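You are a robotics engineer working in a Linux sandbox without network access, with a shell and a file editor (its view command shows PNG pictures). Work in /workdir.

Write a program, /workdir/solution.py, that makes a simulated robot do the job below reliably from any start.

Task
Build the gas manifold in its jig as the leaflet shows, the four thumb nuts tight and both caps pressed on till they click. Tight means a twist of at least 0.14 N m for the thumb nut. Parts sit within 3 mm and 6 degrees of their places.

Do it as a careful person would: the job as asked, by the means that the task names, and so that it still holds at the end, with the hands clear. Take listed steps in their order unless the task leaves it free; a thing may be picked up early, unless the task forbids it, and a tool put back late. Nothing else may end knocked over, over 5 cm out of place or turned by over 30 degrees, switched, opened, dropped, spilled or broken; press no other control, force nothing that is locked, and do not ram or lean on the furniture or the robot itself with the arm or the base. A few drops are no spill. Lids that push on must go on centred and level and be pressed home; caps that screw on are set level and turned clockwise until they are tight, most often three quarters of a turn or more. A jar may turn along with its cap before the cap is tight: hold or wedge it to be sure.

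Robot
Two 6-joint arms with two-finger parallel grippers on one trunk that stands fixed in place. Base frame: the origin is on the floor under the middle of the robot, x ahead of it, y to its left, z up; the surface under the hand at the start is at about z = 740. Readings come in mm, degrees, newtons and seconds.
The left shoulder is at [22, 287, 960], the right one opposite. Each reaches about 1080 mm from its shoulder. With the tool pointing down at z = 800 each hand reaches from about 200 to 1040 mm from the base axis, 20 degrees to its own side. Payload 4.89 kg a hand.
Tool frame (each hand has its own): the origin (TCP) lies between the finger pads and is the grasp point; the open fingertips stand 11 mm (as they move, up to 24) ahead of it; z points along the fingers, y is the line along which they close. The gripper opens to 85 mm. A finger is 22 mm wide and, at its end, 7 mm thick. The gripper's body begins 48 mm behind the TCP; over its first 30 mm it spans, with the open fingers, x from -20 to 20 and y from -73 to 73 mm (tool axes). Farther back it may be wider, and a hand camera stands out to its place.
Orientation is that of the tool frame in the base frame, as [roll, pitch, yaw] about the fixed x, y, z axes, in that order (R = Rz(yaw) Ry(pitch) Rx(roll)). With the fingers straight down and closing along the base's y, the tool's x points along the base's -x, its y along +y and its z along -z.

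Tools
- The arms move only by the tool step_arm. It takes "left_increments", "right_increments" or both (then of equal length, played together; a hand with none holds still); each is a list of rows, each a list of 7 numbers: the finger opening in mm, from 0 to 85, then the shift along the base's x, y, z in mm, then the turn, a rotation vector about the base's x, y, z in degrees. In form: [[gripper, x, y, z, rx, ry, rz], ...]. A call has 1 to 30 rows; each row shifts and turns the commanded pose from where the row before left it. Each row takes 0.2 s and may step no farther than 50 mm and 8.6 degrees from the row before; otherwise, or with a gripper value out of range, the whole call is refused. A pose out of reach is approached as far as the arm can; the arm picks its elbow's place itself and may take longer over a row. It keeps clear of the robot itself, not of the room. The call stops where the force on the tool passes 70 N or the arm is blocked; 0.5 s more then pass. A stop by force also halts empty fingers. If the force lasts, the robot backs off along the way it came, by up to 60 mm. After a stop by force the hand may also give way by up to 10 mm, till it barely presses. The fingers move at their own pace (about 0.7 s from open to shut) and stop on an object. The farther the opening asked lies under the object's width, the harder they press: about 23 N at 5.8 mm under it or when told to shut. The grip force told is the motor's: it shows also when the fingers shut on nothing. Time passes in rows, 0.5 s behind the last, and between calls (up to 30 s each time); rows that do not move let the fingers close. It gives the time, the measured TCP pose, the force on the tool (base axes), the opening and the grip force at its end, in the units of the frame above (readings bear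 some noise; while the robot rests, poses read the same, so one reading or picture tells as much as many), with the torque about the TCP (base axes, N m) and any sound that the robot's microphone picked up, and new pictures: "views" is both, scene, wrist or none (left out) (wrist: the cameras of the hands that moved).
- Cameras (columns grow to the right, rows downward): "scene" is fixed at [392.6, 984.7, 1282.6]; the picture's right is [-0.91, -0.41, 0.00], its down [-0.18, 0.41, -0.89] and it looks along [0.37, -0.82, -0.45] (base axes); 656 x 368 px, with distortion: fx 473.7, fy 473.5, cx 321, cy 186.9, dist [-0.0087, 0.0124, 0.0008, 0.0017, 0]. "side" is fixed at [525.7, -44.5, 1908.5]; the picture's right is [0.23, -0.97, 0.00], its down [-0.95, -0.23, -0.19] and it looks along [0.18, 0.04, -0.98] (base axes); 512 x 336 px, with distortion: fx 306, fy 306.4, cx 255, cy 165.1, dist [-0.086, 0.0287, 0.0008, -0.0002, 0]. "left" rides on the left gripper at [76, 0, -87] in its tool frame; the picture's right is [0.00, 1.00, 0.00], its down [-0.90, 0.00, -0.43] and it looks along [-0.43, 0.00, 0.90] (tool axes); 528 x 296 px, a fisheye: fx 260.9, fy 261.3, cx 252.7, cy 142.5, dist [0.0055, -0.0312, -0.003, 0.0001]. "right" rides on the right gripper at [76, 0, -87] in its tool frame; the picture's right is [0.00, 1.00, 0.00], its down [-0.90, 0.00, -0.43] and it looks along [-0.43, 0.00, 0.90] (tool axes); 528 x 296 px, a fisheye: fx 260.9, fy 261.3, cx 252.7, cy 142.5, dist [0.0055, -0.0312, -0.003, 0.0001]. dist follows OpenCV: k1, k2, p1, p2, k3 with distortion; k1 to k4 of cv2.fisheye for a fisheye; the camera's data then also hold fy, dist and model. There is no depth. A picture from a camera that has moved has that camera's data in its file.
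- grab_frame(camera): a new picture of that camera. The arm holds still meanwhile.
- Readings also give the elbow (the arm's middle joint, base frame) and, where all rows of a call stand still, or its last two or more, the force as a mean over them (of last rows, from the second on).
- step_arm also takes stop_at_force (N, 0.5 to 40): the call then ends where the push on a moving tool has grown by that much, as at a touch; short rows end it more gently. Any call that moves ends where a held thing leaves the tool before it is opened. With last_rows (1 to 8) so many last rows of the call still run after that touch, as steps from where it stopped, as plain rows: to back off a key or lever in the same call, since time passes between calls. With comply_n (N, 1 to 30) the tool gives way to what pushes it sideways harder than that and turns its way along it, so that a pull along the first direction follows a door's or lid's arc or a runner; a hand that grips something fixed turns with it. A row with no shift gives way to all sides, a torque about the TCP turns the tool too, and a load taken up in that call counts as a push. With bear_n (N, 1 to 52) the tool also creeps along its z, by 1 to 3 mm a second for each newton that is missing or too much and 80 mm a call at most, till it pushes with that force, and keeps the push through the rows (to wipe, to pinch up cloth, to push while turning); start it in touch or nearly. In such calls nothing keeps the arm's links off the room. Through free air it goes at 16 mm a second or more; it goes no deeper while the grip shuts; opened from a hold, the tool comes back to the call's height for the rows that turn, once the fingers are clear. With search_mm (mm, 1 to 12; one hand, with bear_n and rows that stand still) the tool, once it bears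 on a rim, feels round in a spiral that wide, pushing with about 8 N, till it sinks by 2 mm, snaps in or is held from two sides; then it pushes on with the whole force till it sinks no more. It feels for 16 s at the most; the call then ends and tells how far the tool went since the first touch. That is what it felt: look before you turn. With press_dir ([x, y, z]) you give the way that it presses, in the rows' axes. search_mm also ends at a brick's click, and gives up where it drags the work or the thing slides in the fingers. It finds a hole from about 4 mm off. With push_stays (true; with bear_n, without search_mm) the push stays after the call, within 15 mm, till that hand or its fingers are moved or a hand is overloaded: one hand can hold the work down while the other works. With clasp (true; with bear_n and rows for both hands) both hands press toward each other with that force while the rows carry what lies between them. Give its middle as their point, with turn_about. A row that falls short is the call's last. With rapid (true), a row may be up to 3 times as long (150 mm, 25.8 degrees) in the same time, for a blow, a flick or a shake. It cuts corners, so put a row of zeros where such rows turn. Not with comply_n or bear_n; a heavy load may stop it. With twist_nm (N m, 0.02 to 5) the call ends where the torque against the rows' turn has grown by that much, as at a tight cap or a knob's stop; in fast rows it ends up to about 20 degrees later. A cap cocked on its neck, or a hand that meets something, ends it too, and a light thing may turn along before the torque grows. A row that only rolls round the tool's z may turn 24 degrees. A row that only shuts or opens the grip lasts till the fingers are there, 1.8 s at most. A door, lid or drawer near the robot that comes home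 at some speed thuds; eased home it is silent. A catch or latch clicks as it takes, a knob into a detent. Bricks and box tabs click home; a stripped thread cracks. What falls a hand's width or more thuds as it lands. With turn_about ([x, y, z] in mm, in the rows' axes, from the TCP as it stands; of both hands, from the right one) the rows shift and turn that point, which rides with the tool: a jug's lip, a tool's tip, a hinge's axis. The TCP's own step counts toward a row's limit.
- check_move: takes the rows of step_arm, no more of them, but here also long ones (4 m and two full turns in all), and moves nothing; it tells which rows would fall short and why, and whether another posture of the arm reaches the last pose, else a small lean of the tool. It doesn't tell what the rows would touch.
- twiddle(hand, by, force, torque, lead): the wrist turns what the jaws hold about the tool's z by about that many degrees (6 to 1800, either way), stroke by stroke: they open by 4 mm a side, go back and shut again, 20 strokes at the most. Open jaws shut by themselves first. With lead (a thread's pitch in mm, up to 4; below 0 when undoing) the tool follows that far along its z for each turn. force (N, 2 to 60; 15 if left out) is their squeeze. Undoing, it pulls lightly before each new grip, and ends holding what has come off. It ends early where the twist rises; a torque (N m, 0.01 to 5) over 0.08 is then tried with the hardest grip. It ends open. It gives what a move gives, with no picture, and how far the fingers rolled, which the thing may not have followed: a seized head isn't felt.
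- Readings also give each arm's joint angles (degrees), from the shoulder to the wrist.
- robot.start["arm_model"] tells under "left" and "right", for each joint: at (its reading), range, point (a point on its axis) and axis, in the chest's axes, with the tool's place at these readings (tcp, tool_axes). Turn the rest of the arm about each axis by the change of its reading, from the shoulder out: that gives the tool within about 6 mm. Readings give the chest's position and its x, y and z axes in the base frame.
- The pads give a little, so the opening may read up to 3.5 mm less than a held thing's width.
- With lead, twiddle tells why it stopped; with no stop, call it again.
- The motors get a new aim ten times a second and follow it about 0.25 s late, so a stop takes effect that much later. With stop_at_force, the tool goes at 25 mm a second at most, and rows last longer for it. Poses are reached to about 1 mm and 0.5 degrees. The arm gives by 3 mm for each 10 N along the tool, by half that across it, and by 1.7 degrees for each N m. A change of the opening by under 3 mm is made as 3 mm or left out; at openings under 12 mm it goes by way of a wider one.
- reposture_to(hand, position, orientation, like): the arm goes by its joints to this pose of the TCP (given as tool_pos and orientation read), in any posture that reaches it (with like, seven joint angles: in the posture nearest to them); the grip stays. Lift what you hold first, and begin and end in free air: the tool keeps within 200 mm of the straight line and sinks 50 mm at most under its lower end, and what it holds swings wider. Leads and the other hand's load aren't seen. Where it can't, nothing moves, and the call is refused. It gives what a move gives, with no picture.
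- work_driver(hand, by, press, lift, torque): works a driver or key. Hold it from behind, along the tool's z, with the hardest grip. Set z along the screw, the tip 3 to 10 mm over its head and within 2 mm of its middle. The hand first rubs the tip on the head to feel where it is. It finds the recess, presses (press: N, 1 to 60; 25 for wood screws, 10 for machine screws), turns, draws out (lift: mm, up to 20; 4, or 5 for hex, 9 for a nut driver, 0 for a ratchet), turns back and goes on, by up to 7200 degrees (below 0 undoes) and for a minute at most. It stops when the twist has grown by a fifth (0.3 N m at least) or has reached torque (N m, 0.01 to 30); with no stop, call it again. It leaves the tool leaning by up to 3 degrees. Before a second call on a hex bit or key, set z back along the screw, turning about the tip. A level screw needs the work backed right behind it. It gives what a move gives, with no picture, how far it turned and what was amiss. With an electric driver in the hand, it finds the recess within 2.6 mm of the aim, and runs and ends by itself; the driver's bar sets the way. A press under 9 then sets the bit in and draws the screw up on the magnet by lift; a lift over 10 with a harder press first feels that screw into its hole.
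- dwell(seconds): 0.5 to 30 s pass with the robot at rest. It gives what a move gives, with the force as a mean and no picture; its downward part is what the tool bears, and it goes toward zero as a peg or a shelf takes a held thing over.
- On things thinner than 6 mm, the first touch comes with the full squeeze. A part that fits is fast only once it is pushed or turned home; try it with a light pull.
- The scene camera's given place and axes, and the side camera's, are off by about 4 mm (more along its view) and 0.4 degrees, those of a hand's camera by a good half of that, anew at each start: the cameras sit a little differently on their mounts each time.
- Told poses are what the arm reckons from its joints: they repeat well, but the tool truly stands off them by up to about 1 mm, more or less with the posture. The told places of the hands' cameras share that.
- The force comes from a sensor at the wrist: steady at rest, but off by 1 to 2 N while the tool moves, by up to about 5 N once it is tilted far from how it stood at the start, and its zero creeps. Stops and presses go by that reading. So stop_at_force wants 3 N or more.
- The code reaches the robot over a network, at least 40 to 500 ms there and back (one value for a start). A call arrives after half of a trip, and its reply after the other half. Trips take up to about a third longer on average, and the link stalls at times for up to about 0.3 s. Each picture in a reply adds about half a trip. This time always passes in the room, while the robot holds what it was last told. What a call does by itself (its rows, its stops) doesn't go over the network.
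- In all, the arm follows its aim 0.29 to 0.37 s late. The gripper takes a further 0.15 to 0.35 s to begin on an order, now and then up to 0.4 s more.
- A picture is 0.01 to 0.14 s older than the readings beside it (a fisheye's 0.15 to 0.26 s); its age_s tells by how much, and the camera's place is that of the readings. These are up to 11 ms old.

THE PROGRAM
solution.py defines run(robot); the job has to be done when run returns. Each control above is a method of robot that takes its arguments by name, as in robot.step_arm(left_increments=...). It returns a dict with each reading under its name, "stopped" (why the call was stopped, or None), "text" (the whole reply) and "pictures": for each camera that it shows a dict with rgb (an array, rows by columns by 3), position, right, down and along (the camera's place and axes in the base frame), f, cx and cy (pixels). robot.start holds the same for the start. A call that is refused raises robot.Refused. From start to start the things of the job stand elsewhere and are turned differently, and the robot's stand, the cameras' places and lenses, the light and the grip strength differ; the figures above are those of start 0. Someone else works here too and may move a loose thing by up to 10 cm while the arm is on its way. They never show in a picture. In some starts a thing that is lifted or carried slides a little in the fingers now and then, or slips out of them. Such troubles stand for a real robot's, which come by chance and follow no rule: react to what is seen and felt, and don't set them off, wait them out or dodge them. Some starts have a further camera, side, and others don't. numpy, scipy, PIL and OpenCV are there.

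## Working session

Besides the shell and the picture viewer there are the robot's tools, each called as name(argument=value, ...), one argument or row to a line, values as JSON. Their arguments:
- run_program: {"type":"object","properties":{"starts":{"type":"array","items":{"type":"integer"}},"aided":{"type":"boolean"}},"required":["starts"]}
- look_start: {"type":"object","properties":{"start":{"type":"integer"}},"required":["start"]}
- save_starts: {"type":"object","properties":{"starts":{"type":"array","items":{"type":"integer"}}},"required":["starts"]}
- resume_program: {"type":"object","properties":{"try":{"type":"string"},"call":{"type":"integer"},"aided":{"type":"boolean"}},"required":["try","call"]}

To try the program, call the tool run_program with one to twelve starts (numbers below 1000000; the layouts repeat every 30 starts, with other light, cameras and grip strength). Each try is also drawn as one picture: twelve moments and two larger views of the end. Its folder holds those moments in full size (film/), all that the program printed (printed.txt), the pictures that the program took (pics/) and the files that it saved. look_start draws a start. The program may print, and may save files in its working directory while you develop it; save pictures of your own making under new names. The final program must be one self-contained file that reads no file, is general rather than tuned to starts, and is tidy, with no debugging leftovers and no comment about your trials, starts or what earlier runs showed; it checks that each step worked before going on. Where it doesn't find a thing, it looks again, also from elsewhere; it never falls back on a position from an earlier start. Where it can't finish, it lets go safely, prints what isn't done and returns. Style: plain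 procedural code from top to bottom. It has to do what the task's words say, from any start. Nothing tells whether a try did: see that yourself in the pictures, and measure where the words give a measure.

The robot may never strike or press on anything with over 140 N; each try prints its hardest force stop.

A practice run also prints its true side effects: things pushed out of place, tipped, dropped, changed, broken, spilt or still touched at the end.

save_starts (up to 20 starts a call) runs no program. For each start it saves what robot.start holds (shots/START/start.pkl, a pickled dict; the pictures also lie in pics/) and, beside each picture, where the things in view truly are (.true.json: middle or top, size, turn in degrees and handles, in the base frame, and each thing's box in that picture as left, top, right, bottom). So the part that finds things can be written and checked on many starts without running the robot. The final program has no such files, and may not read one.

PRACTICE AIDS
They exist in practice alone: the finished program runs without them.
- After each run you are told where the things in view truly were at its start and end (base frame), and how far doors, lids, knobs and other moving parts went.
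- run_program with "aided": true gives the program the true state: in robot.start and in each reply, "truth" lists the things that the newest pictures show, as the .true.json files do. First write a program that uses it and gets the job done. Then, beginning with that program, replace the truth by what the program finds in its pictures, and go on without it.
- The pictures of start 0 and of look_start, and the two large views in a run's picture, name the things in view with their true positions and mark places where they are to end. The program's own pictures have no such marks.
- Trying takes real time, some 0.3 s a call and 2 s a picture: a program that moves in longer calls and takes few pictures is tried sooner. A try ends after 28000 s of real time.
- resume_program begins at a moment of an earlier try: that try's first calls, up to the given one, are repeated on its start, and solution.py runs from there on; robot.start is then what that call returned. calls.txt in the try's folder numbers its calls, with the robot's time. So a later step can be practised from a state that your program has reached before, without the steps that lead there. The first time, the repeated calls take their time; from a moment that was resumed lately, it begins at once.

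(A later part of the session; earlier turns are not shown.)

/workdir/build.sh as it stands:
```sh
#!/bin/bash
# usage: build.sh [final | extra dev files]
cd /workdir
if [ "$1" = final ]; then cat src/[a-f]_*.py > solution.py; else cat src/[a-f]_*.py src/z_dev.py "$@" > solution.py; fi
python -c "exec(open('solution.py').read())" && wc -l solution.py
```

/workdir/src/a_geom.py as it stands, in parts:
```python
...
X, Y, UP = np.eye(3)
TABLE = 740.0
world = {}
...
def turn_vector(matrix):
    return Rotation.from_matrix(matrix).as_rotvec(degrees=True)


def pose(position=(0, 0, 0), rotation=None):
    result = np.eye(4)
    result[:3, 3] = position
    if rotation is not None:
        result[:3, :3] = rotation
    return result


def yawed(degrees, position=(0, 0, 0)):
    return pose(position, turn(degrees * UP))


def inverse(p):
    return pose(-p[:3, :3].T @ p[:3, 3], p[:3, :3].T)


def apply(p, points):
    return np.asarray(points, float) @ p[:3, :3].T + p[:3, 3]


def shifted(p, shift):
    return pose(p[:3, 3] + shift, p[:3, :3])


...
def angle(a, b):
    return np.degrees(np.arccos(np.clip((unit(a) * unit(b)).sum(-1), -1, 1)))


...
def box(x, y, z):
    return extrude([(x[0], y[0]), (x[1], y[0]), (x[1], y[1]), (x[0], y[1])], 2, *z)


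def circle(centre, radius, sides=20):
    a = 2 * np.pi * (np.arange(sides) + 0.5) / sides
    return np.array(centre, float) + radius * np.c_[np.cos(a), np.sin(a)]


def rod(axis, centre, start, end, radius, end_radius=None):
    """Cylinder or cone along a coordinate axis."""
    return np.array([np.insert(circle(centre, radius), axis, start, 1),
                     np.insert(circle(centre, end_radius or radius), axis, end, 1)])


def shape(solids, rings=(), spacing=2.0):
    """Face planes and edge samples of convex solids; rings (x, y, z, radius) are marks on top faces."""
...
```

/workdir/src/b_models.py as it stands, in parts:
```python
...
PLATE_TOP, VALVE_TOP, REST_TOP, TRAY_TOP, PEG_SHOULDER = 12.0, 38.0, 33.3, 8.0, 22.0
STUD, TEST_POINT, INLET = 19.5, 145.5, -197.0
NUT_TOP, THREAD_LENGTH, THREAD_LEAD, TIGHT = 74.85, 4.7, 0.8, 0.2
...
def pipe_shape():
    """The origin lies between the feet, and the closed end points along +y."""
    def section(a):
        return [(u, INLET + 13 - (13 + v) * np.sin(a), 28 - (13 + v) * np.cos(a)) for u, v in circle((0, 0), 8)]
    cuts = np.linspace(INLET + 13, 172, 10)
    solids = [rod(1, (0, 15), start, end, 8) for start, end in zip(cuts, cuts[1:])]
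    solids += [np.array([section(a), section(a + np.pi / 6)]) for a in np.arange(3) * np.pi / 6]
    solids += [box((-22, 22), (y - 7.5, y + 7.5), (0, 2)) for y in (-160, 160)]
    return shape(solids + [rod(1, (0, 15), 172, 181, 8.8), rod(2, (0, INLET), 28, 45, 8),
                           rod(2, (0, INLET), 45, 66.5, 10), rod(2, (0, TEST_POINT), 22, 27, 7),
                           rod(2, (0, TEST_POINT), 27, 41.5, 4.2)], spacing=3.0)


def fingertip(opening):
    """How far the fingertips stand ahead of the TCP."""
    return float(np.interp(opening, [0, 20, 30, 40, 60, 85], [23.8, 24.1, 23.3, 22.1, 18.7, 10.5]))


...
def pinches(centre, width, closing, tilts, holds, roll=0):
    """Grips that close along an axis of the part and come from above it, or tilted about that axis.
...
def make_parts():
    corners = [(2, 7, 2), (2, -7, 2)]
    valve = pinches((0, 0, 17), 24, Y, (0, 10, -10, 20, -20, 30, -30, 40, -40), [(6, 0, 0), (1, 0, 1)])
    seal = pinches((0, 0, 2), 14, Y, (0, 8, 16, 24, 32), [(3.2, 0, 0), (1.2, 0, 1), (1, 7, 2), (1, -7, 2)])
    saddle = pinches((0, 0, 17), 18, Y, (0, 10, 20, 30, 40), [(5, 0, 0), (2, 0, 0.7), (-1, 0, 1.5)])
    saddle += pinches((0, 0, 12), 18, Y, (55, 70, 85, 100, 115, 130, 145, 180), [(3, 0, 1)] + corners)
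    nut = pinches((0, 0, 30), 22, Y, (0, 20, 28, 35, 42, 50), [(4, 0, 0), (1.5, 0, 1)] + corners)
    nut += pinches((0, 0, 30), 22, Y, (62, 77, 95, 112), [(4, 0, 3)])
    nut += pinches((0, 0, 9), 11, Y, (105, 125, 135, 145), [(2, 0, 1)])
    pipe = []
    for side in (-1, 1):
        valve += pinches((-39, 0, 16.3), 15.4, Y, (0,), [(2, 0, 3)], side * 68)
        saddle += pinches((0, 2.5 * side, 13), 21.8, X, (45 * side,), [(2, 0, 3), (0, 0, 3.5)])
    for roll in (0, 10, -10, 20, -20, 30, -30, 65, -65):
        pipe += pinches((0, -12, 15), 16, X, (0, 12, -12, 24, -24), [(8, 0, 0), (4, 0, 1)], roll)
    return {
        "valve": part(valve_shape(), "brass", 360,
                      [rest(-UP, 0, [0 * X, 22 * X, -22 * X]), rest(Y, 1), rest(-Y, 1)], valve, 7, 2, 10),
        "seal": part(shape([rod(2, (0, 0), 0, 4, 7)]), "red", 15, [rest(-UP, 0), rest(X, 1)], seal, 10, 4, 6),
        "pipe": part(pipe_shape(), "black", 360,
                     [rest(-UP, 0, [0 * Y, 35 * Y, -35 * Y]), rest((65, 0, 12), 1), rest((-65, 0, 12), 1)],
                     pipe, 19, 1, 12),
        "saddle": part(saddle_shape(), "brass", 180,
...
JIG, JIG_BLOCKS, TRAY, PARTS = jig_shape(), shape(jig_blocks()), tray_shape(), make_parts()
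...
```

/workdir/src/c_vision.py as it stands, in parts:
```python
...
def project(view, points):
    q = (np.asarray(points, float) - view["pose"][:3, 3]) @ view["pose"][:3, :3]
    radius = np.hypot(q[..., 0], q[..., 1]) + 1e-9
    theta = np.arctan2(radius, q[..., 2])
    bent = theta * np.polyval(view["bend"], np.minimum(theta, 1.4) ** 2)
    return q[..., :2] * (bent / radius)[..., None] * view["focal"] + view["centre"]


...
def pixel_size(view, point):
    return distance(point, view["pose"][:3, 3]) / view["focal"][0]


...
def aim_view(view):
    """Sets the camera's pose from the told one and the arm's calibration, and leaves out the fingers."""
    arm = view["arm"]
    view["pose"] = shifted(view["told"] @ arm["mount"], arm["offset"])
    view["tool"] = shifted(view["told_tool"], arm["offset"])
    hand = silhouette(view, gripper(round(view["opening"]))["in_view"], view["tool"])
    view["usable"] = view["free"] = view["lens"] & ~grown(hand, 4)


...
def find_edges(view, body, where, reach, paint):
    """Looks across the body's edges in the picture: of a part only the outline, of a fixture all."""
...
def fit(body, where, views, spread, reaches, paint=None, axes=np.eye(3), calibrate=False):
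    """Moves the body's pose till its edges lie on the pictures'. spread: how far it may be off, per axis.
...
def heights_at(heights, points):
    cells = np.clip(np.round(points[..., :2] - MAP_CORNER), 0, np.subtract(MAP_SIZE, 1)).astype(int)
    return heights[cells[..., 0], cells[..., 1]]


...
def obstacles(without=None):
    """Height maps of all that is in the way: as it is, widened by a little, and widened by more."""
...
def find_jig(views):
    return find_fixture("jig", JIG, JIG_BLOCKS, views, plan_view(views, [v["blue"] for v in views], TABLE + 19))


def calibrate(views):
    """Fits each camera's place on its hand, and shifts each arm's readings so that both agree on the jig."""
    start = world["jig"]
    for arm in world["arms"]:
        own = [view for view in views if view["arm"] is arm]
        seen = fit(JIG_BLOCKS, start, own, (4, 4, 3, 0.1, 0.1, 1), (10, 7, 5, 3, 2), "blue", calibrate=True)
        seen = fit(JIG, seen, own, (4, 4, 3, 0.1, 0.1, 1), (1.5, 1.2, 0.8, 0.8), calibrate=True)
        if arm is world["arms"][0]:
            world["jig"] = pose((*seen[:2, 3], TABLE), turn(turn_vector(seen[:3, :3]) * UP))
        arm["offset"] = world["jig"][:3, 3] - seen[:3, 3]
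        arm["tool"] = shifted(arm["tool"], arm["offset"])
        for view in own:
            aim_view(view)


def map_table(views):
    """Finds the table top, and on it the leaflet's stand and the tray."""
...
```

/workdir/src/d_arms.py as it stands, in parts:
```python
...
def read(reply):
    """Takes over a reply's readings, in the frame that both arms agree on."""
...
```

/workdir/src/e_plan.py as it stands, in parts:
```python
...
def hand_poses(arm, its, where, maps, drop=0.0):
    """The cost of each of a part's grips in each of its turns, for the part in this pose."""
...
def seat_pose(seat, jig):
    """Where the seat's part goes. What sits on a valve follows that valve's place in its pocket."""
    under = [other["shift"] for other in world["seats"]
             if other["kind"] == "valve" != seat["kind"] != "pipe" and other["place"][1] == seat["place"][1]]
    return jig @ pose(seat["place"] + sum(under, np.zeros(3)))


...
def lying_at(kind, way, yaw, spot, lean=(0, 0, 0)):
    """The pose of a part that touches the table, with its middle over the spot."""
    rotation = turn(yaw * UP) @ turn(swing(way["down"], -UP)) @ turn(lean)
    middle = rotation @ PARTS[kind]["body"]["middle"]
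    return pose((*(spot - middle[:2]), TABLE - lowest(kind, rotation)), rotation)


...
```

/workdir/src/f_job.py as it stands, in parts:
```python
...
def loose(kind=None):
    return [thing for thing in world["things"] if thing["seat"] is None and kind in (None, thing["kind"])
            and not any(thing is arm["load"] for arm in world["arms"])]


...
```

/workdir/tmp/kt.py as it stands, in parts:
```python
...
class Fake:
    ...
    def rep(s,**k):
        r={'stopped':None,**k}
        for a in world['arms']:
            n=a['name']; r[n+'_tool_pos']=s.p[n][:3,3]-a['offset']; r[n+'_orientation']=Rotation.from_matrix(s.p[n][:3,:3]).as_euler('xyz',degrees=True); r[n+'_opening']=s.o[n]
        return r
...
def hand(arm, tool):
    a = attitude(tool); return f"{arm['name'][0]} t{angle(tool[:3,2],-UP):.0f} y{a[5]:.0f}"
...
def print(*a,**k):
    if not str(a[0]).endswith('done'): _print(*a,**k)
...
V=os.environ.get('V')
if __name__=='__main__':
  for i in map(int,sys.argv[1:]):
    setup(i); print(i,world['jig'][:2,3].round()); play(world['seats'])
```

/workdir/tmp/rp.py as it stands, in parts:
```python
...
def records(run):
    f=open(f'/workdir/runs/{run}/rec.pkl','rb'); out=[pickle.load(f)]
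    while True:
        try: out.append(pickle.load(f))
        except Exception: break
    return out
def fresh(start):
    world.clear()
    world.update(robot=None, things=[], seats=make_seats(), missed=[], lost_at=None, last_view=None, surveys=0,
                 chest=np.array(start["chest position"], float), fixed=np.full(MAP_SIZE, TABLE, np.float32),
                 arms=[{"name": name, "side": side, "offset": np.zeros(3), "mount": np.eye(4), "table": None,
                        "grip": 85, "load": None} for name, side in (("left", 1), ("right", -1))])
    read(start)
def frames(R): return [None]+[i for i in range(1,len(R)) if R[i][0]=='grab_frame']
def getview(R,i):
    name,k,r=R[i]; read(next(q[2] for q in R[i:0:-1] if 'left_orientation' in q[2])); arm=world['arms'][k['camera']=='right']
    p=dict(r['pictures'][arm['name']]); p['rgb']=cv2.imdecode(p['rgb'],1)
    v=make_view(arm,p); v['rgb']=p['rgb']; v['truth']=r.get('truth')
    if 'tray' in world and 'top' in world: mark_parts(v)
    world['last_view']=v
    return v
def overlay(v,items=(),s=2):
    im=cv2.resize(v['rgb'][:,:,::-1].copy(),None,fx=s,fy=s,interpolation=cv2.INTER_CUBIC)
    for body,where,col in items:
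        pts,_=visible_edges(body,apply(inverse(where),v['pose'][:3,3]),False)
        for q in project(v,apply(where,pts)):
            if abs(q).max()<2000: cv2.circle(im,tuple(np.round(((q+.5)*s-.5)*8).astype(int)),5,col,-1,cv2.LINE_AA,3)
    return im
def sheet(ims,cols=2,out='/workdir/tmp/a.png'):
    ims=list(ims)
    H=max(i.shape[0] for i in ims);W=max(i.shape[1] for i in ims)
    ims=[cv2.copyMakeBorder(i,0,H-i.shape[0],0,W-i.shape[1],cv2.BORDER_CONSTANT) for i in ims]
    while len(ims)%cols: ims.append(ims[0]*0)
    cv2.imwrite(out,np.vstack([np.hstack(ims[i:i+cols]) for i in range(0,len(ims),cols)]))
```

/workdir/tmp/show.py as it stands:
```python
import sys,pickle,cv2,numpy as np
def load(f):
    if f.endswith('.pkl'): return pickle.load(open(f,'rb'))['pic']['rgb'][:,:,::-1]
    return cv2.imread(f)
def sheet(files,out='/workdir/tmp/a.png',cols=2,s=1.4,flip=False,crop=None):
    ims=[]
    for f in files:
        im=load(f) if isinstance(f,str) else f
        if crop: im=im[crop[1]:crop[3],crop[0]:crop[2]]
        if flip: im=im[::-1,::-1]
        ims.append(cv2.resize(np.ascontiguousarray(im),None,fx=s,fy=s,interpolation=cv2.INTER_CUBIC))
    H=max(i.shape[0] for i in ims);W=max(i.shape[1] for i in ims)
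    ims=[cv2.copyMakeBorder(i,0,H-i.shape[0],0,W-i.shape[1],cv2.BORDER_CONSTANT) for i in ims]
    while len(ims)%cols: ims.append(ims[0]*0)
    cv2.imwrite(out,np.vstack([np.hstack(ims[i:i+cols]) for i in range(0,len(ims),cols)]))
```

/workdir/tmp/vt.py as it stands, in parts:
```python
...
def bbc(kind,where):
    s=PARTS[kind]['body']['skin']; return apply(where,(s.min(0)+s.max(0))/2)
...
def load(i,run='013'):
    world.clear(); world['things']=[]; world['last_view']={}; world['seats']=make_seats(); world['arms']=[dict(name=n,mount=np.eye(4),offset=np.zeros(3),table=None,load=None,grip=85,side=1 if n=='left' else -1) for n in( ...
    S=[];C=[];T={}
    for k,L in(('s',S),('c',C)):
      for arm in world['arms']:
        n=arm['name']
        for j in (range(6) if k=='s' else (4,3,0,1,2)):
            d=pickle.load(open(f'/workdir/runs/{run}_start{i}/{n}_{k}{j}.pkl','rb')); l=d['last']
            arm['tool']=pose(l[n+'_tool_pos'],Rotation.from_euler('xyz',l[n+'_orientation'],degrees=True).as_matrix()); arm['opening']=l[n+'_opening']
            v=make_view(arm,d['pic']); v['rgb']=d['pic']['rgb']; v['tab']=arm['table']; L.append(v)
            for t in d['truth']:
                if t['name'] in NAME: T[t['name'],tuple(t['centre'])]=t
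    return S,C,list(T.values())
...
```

```bash
cd /workdir; python - <<'EOF'
import re
p='src/c_vision.py'; s=open(p).read()
s=s.replace('''shifted(view["told"] @ arm["mount"], arm["offset"])''','''shifted(view["told"] @ arm["mount"], arm["offset"] - arm["bias"])''')
s=s.replace('''    """Fits each camera's place on its hand, and shifts each arm's readings so that both agree on the jig."""
    start = world["jig"]
    for arm in world["arms"]:
        own = [view for view in views if view["arm"] is arm]
''','''    """Fits each camera's place on its hand, and shifts each arm's readings so that both agree on the jig.

    The bias is the part of the camera's told place against the tool's that doesn't turn with the hand.
    """
    start = world["jig"]
    for arm in world["arms"]:
        own = [view for view in views if view["arm"] is arm]
        turning = np.vstack([np.c_[view["told_tool"][:3, :3], np.eye(3)] for view in own])
        apart = np.concatenate([(view["told"] - view["told_tool"])[:3, 3] for view in own])
        arm["bias"] = np.linalg.lstsq(turning, apart, rcond=None)[0][3:]
        for view in own:
            aim_view(view)
''')
open(p,'w').write(s)
p='src/f_job.py'; s=open(p).read()
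s=s.replace('''"offset": np.zeros(3), "mount": np.eye(4), "table": None,
                        "grip": 85,''','''"offset": np.zeros(3), "bias": np.zeros(3), "mount": np.eye(4),
                        "table": None, "grip": 85,''')
open(p,'w').write(s)
for p in ('tmp/rp.py','tmp/vt.py'):
    s=open(p).read(); s=s.replace('"offset": np.zeros(3),','"offset": np.zeros(3), "bias": np.zeros(3),').replace('offset=np.zeros(3),','offset=np.zeros(3),bias=np.zeros(3),'); open(p,'w').write(s)
EOF
cd tmp; cat >> rp.py <<'EOF'
def setup(run):
    R=records(run); fresh(R[0]); F=frames(R)
    V=[getview(R,F[i]) for i in range(1,23)]
    find_jig(V[:12]); calibrate(V); map_table(V)
    return R,F,V
EOF
cat > an6.py <<'EOF'
exec(open('rp.py').read())
R,F,V=setup('014_start9'); print(world['jig'][:3,3],[a['offset'] for a in world['arms']])
ims=[]
for n in (60,61,88,100,104,105):
    v=getview(R,F[n]); j=fit(JIG,world['jig'],[v],(1.5,1.5,1,0,0,.1),(3,2,1.2,.8)); print(n,(j-world['jig'])[:3,3])
    ims.append(overlay(v,[(PARTS['pipe']['body'],j@pose(REST_TOP*UP),(0,255,0))],2))
sheet(ims)
EOF
python an6.py
```

```text
[804.82 162.32 740.  ] [array([0.  , 0.  , 0.46]), array([-0.39,  0.8 , -0.53])]
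60 [0.18 0.01 0.25]
61 [ 0.31 -0.04  0.4 ]
88 [ 0.42  0.93 -0.4 ]
100 [-0.15 -0.1   0.4 ]
104 [-0.15 -0.1   1.05]
105 [-0.28 -0.24  1.41]
```

View /workdir/tmp/a.png

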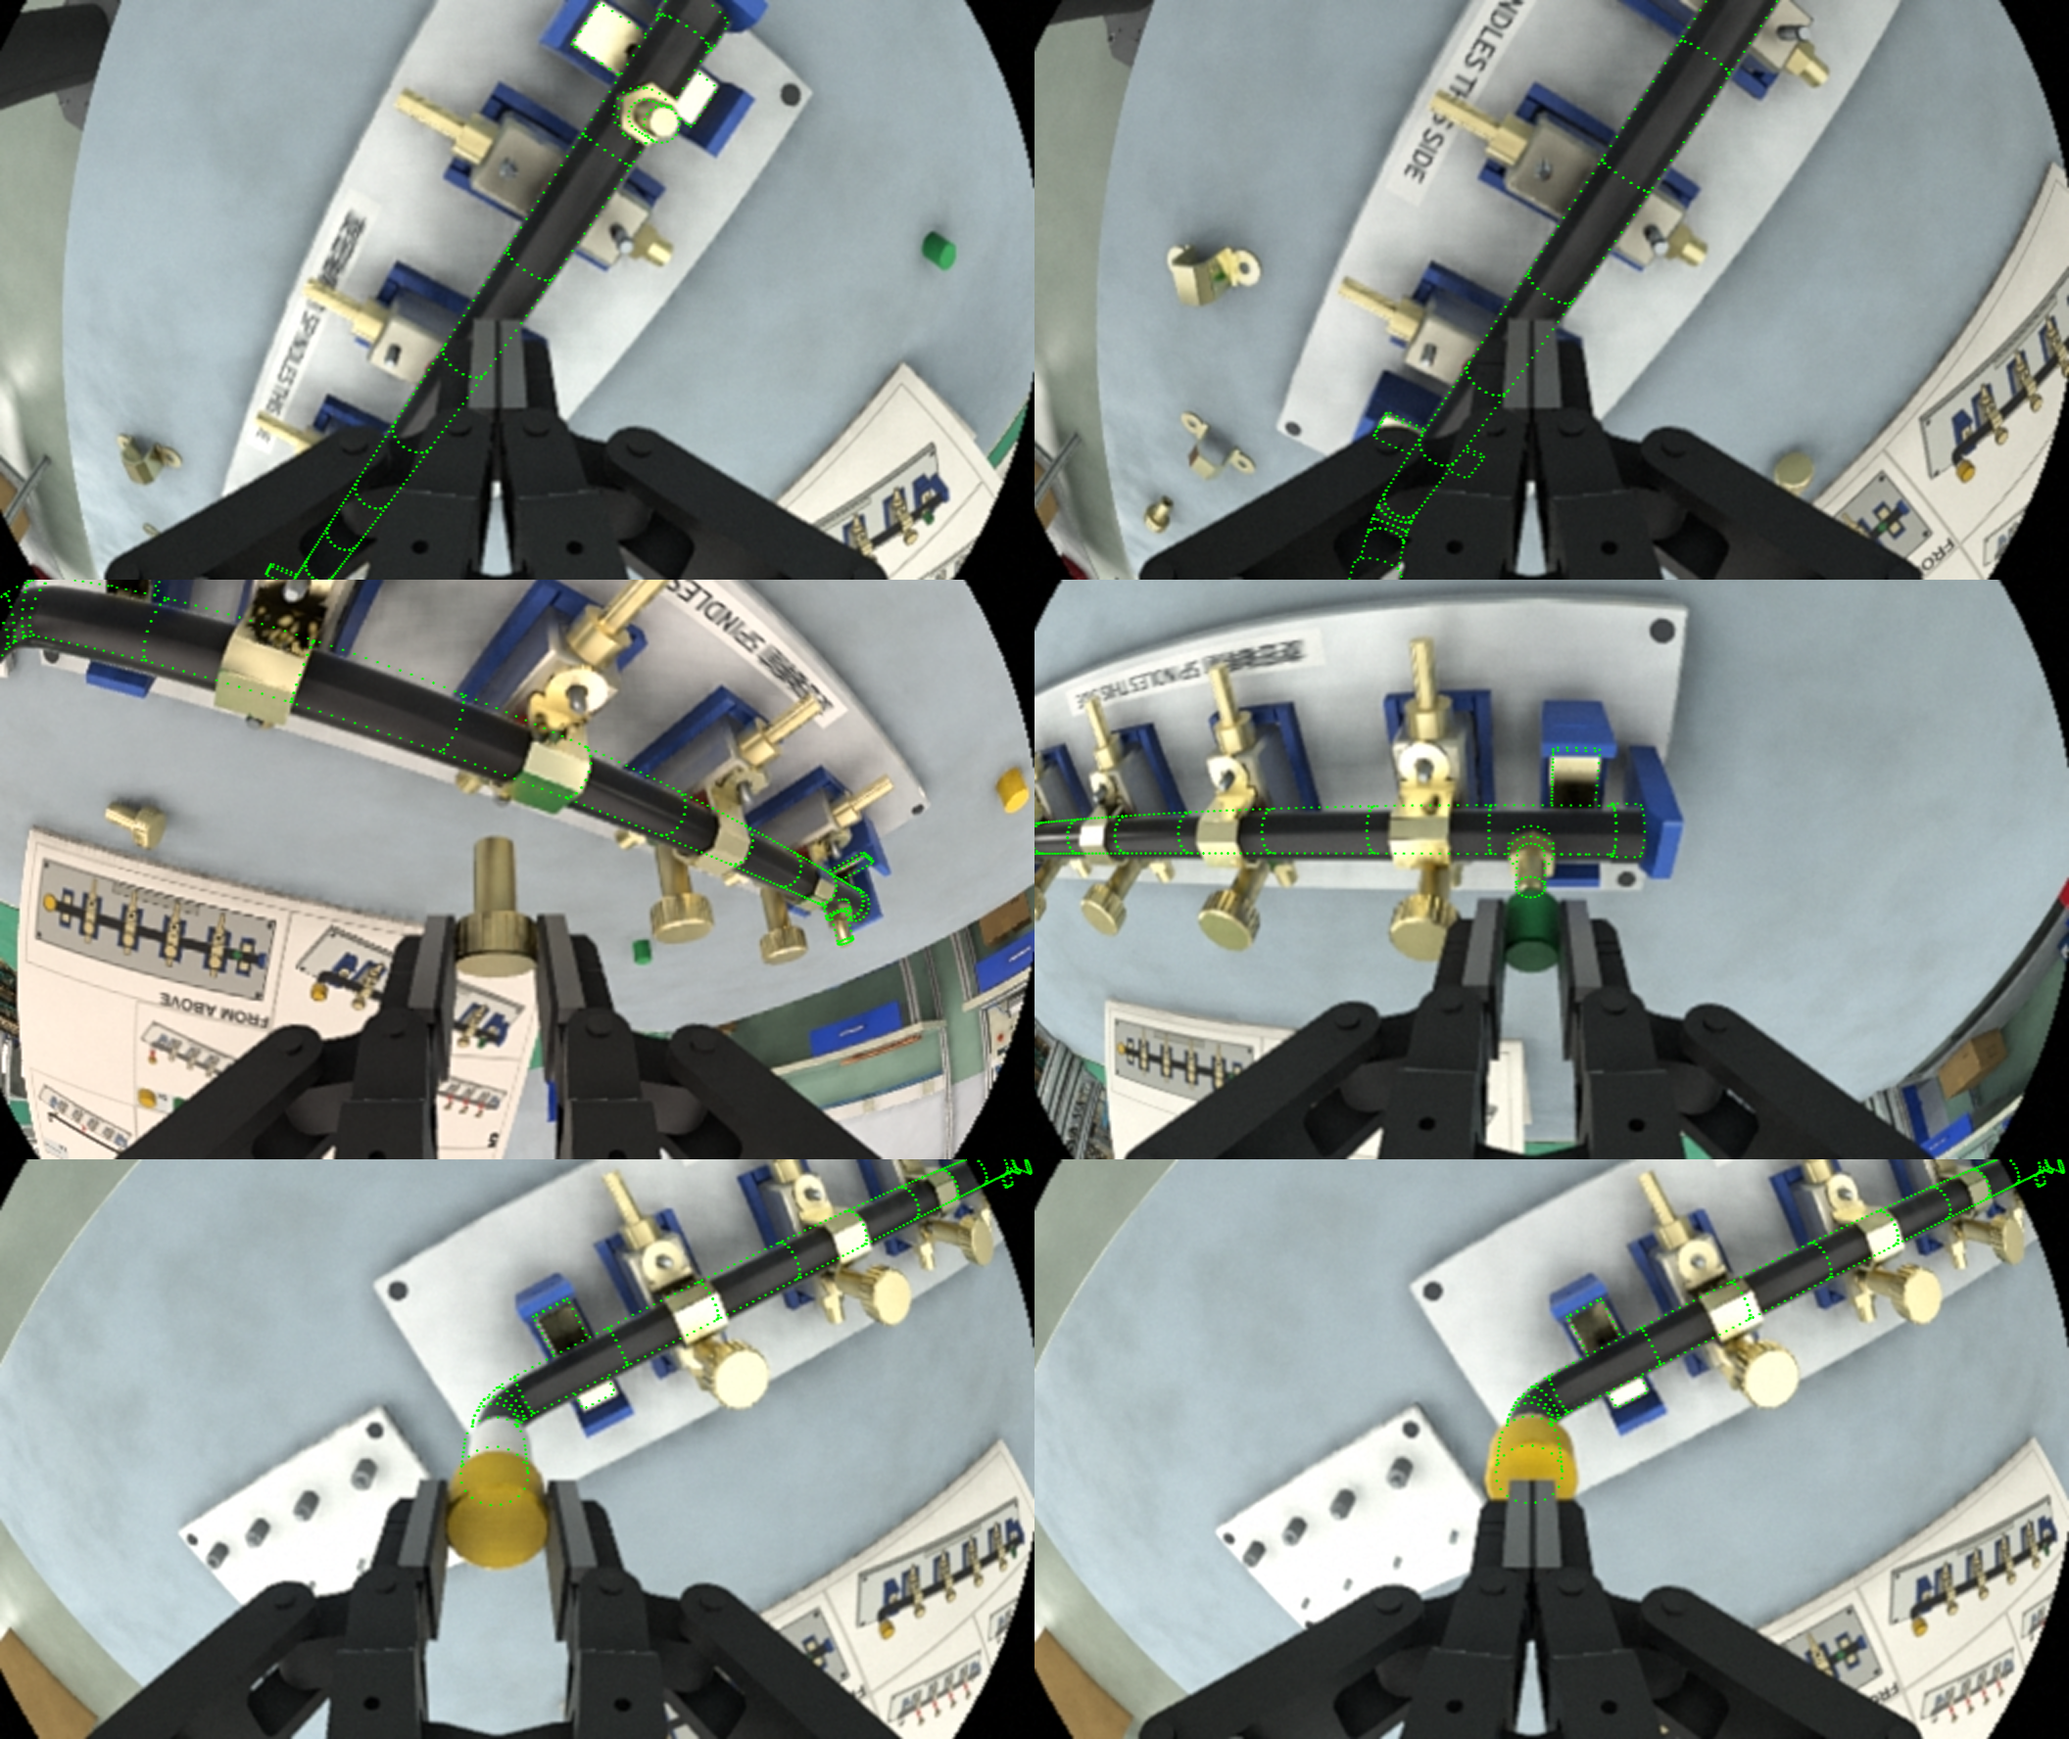

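```bash
cd /workdir/tmp; cat > an7.py <<'EOF'
exec(open('rp.py').read())
def resid(body,w,vs,paint=None):
    o=[find_edges(v,body,w,1,paint) for v in vs]; o=[(f[2]*pixel_size(v,f[0].mean(0)),f[3]) for f,v in zip(o,vs) if f]
    a=np.concatenate([x[0] for x in o]); t=np.concatenate([x[1] for x in o])>.5
    return np.median(a[t]),np.median(abs(a[t])),t.sum()
R,F,V=setup('014_start9')
vs=[getview(R,F[n]) for n in (60,61,64,65,68,69,80,81,96,97,100,101,104,105)]
for v in vs: v['free']=v['usable']
for r in (8,8.5):
    b=shape([rod(1,(0,0),-150,130,r)]); w=fit(b,world['jig']@pose((REST_TOP+16)*UP),vs,(1,0,3,0,0,0),(2,1.5,1,.8)); print('seated',r,(inverse(world['jig'])@w)[:3,3]-REST_TOP*UP,resid(b,w,vs))
vs=V[17:]+[getview(R,F[n]) for n in (57,58)]
for r in (8,8.5):
    b=shape([rod(1,(0,0),-150,130,r)]); w=fit(b,yawed(1,(912,183,756)),vs,(3,0,3,0,0,2),(3,2,1.5,1,.8)); print('table',r,w[:3,3],resid(b,w,vs))
ims=[]
for n in (98,99):
    v=getview(R,F[n]); w=pose((993,359,740)); w=fit(PARTS['test point cap']['body'],w,[v],(3,3,0,0,0,0),(3,2,1),'green'); c=project(v,w[:3,3]+8*UP).astype(int)
    ims.append(overlay(v,[(PARTS['test point cap']['body'],w,(0,0,255))],8)[c[1]*8-240:c[1]*8+240,c[0]*8-240:c[0]*8+240])
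for n in (102,103):
    v=getview(R,F[n]); w=pose((674,425,740)); w=fit(PARTS['inlet cap']['body'],w,[v],(3,3,0,0,0,0),(3,2,1),'yellow'); c=project(v,w[:3,3]+8*UP).astype(int)
    ims.append(overlay(v,[(PARTS['inlet cap']['body'],w,(0,0,255))],8)[c[1]*8-240:c[1]*8+240,c[0]*8-240:c[0]*8+240])
sheet(ims,4)
EOF
python an7.py
```

```text
seated 8 [ 1.72  0.   13.49] (np.float64(-0.03654398018216062), np.float64(0.5187382078020947), np.int64(2509))
seated 8.5 [3.02 0.   9.72] (np.float64(0.11738580791324357), np.float64(0.657098593471555), np.int64(2382))
table 8 [911.74 183.   755.98] (np.float64(-0.47383559852513457), np.float64(0.7397930394015012), np.int64(1424))
table 8.5 [912.2  183.   754.62] (np.float64(-0.5048075500480158), np.float64(1.1401085752123994), np.int64(1327))
```

View /workdir/tmp/a.png

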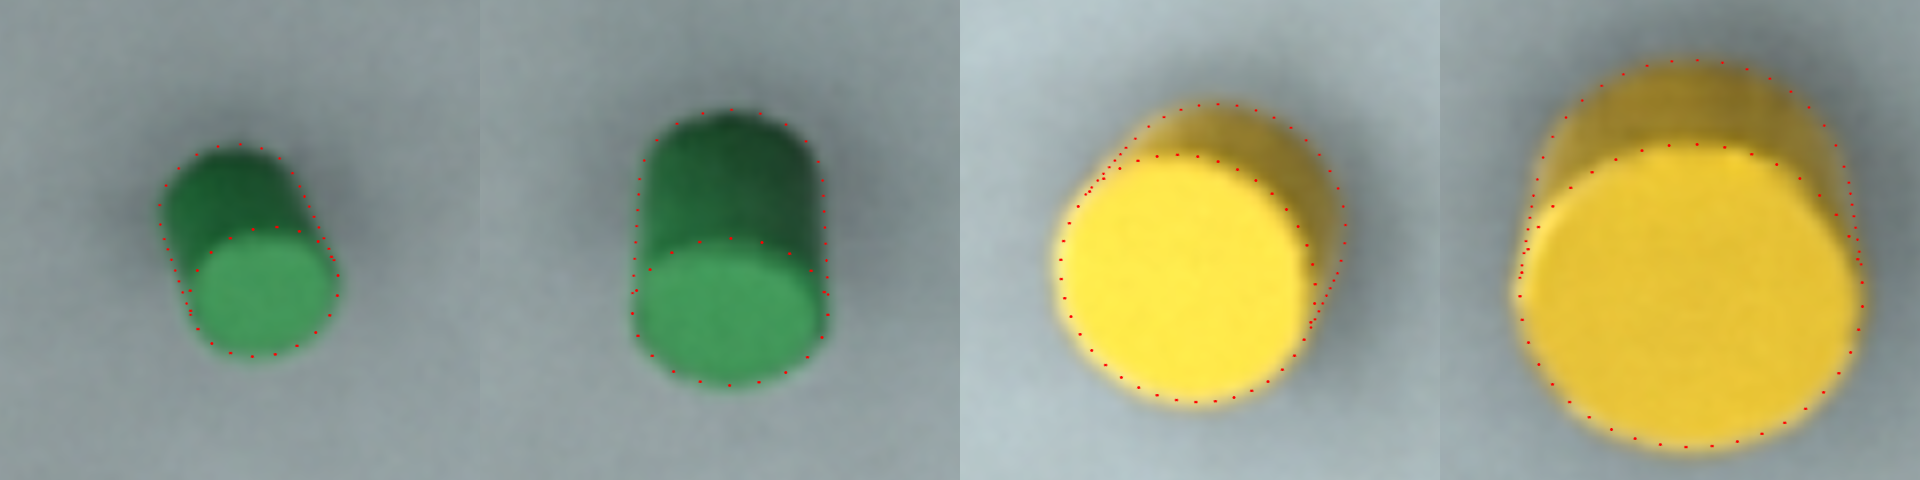

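```bash
cd /workdir; python - <<'EOF'
p='src/b_models.py'; s=open(p).read()
old=s[s.index('    def section(a):'):s.index('def fingertip')]
new='''    def section(a):
        return [(u, INLET + 13 - (13 + v) * np.sin(a), TUBE + 13 - (13 + v) * np.cos(a)) for u, v in circle((0, 0), 8.2)]
    cuts = np.linspace(INLET + 13, 172, 10)
    solids = [rod(1, (0, TUBE), start, end, 8.2) for start, end in zip(cuts, cuts[1:])]
    solids += [np.array([section(a), section(a + np.pi / 6)]) for a in np.arange(3) * np.pi / 6]
    solids += [box((-22, 22), (y - 7.5, y + 7.5), (0, 2)) for y in (-160, 160)]
    return shape(solids + [rod(1, (0, TUBE), 172, 181, 8.8), rod(2, (0, INLET), TUBE + 13, 45, 8.2),
                           rod(2, (0, INLET), 45, 66.5, 10), rod(2, (0, TEST_POINT), 22, 29, 7),
                           rod(2, (0, TEST_POINT), 29, 41.5, 4.2)], spacing=3.0)


'''
s=s.replace(old,new).replace('STUD, TEST_POINT, INLET = 19.5, 145.5, -197.0','STUD, TEST_POINT, INLET, TUBE = 19.5, 145.5, -197.0, 17.2')
s=s.replace('pinches((0, -12, 15), 16, X','pinches((0, -12, TUBE), 17, X')
open(p,'w').write(s)
EOF
cd tmp; rm w*.pkl; cat > an8.py <<'EOF'
exec(open('kt.py').read().split("if __name__=='__main__':\n  for i in map(int,sys.argv[1:]):\n    setup")[0])
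ims=[]
for i in (1,10,24,26):
    setup(i); F=world['robot']=Fake(); read(F.rep())
    print(i,'jig',world['jig'][:2,3],'leaf',world['leaflet'][:2,3],turn_vector(world['leaflet'][:3,:3]))
    for t in loose('nut'):
        its=PARTS['nut']; maps=obstacles(t); goal=seat_pose(world['seats'][13],world['jig'])
        print('  ',bbc('nut',t['pose']).round(),'axis',t['pose'][:3,2],'score',round(t['score'],2))
        for arm in world['arms']:
            c=hand_poses(arm,its,t['pose'],maps).min(0); g=np.flatnonzero(np.isfinite(c))
            if len(g)<12: print('      ',arm['name'],[(int(angle(its['tools'][k][:3,2],-UP)),int(its['widths'][k]),round(c[k],1)) for k in g])
EOF
python an8.py
```

```text
1 jig [855.09  62.21] leaf [1084.77   31.08] [ 0.    0.   -3.54]
   [ 810. -251.  749.] axis [ 0.92 -0.34  0.21] score 0.86
       left [(111, 22, np.float64(1.6))]
   [ 735. -311.  749.] axis [0.85 0.48 0.21] score 0.84
       left []
   [ 988. -309.  749.] axis [ 0.79 -0.58  0.21] score 0.78
       left []
       right [(77, 22, np.float64(3.9)), (77, 22, np.float64(3.3)), (94, 22, np.float64(1.0)), (94, 22, np.float64(0.5)), (111, 22, np.float64(1.6)), (111, 22, np.float64(1.0))]
   [1027.  -87.  749.] axis [0.5  0.84 0.21] score 0.83
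       left []
       right []
10 jig [854.85 111.98] leaf [1094.31  197.9 ] [0.   0.   1.44]
   [ 754. -124.  749.] axis [0.93 0.31 0.21] score 0.89
       left [(62, 22, np.float64(3.1)), (62, 22, np.float64(2.6)), (77, 22, np.float64(0.7)), (77, 22, np.float64(0.3)), (94, 22, np.float64(0.7)), (94, 22, np.float64(0.3)), (111, 22, np.float64(1.4)), (111, 22, np.float64(1.0))]
   [ 699. -142.  749.] axis [0.46 0.86 0.21] score 0.87
   [1057. -131.  749.] axis [ 0.28 -0.94  0.21] score 0.82
       left []
       right []
   [1023. -210.  749.] axis [-0.77 -0.6   0.21] score 0.8
       left []
24 jig [804.65 163.24] leaf [1035.71  212.93] [0.   0.   6.65]
   [ 783. -111.  749.] axis [-0.85  0.48  0.21] score 0.79
   [ 708. -173.  749.] axis [-0.65  0.73  0.21] score 0.85
   [ 936. -129.  749.] axis [-0.16 -0.96  0.21] score 0.83
       left []
   [1061.  -87.  749.] axis [-0.88  0.42  0.21] score 0.78
       left []
       right []
26 jig [854.79  62.17] leaf [1062.42  135.15] [-0.   0.   1.7]
   [745.  19. 749.] axis [-0.77  0.6   0.21] score 0.88
   [ 765. -276.  749.] axis [0.96 0.16 0.21] score 0.82
       left []
   [ 918. -319.  749.] axis [-0.62  0.76  0.21] score 0.72
       left []
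       right []
   [ 761. -425.  749.] axis [0.93 0.3  0.21] score 0.86
       left []
```

```bash
cd /workdir; python - <<'EOF'
p='src/b_models.py'; s=open(p).read()
old=s[s.index('    saddle = pinches('):s.index('    pipe = []')]
new='''    saddle = pinches((0, 0, 17), 18, Y, (0, 10, 20, 30, 40), [(2, 0, 0), (-1, 0, 1)])
    saddle += pinches((0, 0, 12), 18, Y, (55, 70, 85, 100, 115, 130, 145, 180), [(3, 0, 1)] + corners)
    nut = pinches((0, 0, 30), 22, Y, (0, 20, 28, 35, 42, 50), [(4, 0, 0), (1.5, 0, 1)] + corners)
    nut += pinches((0, 0, 30), 22, Y, (62, 77, 95, 112, 125, 137), [(4, 0, 3), (2, 7, 3.5), (2, -7, 3.5)])
    nut += pinches((0, 0, 17.5), 35, Y, (0,), [(0, 0, 4), (0, 7, 4), (0, -7, 4), (-2, 9, 5), (-2, -9, 5)], 90)
    nut += pinches((0, 0, 9), 11, Y, (105, 125, 145), [(2, 0, 1), (2, 7, 2), (2, -7, 2)])
'''
s=s.replace(old,new)
open(p,'w').write(s)
EOF
cd tmp; cat > cover.py <<'EOF'
exec(open('kt.py').read().split("if __name__=='__main__':\n  for i in map(int,sys.argv[1:]):\n    setup")[0])
setup(int(sys.argv[1])); F=world['robot']=Fake(); read(F.rep())
world['things']=[]; maps=obstacles(); print('leaflet',world['leaflet'][:2,3])
for kind in sys.argv[2:]:
    its=PARTS[kind]
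    for way in its['rests'][:1 if not os.environ.get('ALL') else 9]:
        print(kind,way['down'])
        for x in (1100,1080,1060,1040,1020,1000,980):
            row=''
            for y in range(600,-501,-100):
                n=0;m=0
                for yaw in range(0,360,20):
                    w=lying_at(kind,way,yaw,np.array([x,y]))
                    if (heights_at(maps[2],apply(w,its['body']['skin']))>TABLE).any(): continue
                    m+=1; n+=not any(np.isfinite(hand_poses(a,its,w,maps)).any() for a in world['arms'])
                row+=f'{n:4d}' if m>9 else '   -'
            print(x,row)
EOF
python cover.py 10 nut saddle valve 'test point cap' 'inlet cap'
```

```text
leaflet [1094.31  197.9 ]
nut [ 0.98  0.   -0.21]
1100    5   2   -   -   -   -   -  18   9   4   1   2
1080    0   0   -   -   -   -   -  11   2   0   0   0
1060    0   0   0   0   0   2  17   2   0   0   0   0
1040    0   0   0   0   0   2   5   1   0   0   0   0
1020    0   0   0   0   0   0   1   0   0   0   0   0
1000    0   0   0   0   0   0   0   0   0   0   0   0
980    0   0   0   0   0   0   0   0   0   0   0   0
saddle [-0. -0. -1.]
1100    6   4   -   -   -   -   -  18  10   4   2   4
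1080    2   0   -   -   -   -   -  18   4   0   0   0
1060    0   0   -   0   0   8  18   8   0   0   0   0
1040    0   0   0   2   0   0  12   0   0   0   0   0
1020    0   0   0   2   0   0   4   0   0   0   0   0
1000    0   0   0   0   0   0   0   0   0   0   0   0
980    0   0   0   0   0   0   0   0   0   0   0   0
valve [-0. -0. -1.]
1100   15  12   -   -   -   -   -  18  17  13  12  12
1080   10   9   -   -   -   -   -  18  12  10   9   9
1060   10   8   -   -   -   -  10  14  10   7   8   8
1040    6   6   5   6   8  11  15  12   8   6   5   6
1020    6   4   4   6   6   8  10   8   6   6   4   4
1000    2   2   4   2   4   8   4   8   4   2   4   2
980    2   2   0   2   2   4   4   4   -   2   0   2
test point cap [-0. -0. -1.]
1100    0   0   -   -   -   -   -  18   0   0   0   0
1080    0   0   -   -   -   0  18   0   0   0   0   0
1060    0   0   0   0   0   0  18   0   0   0   0   0
1040    0   0   0   0   0   0   0   0   0   0   0   0
1020    0   0   0   0   0   0   0   0   0   0   0   0
1000    0   0   0   0   0   0   0   0   0   0   0   0
980    0   0   0   0   0   0   0   0   0   0   0   0
inlet cap [-0. -0. -1.]
1100    0   0   -   -   -   -   -  18   0   0   0   0
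1080    0   0   -   -   -   -   -   0   0   0   0   0
1060    0   0   0   0   0   0  18   0   0   0   0   0
1040    0   0   0   0   0   0   0   0   0   0   0   0
1020    0   0   0   0   0   0   0   0   0   0   0   0
1000    0   0   0   0   0   0   0   0   0   0   0   0
980    0   0   0   0   0   0   0   0   0   0   0   0
```

```bash
cd /workdir; cat > src/y_survey.py <<'EOF'

_gb = get_bearings
def get_bearings():
    _gb(); raise SystemError("survey only")
traceback.format_exc = lambda: ""
EOF
./build.sh src/y_survey.py
```

```text
1623 solution.py
```

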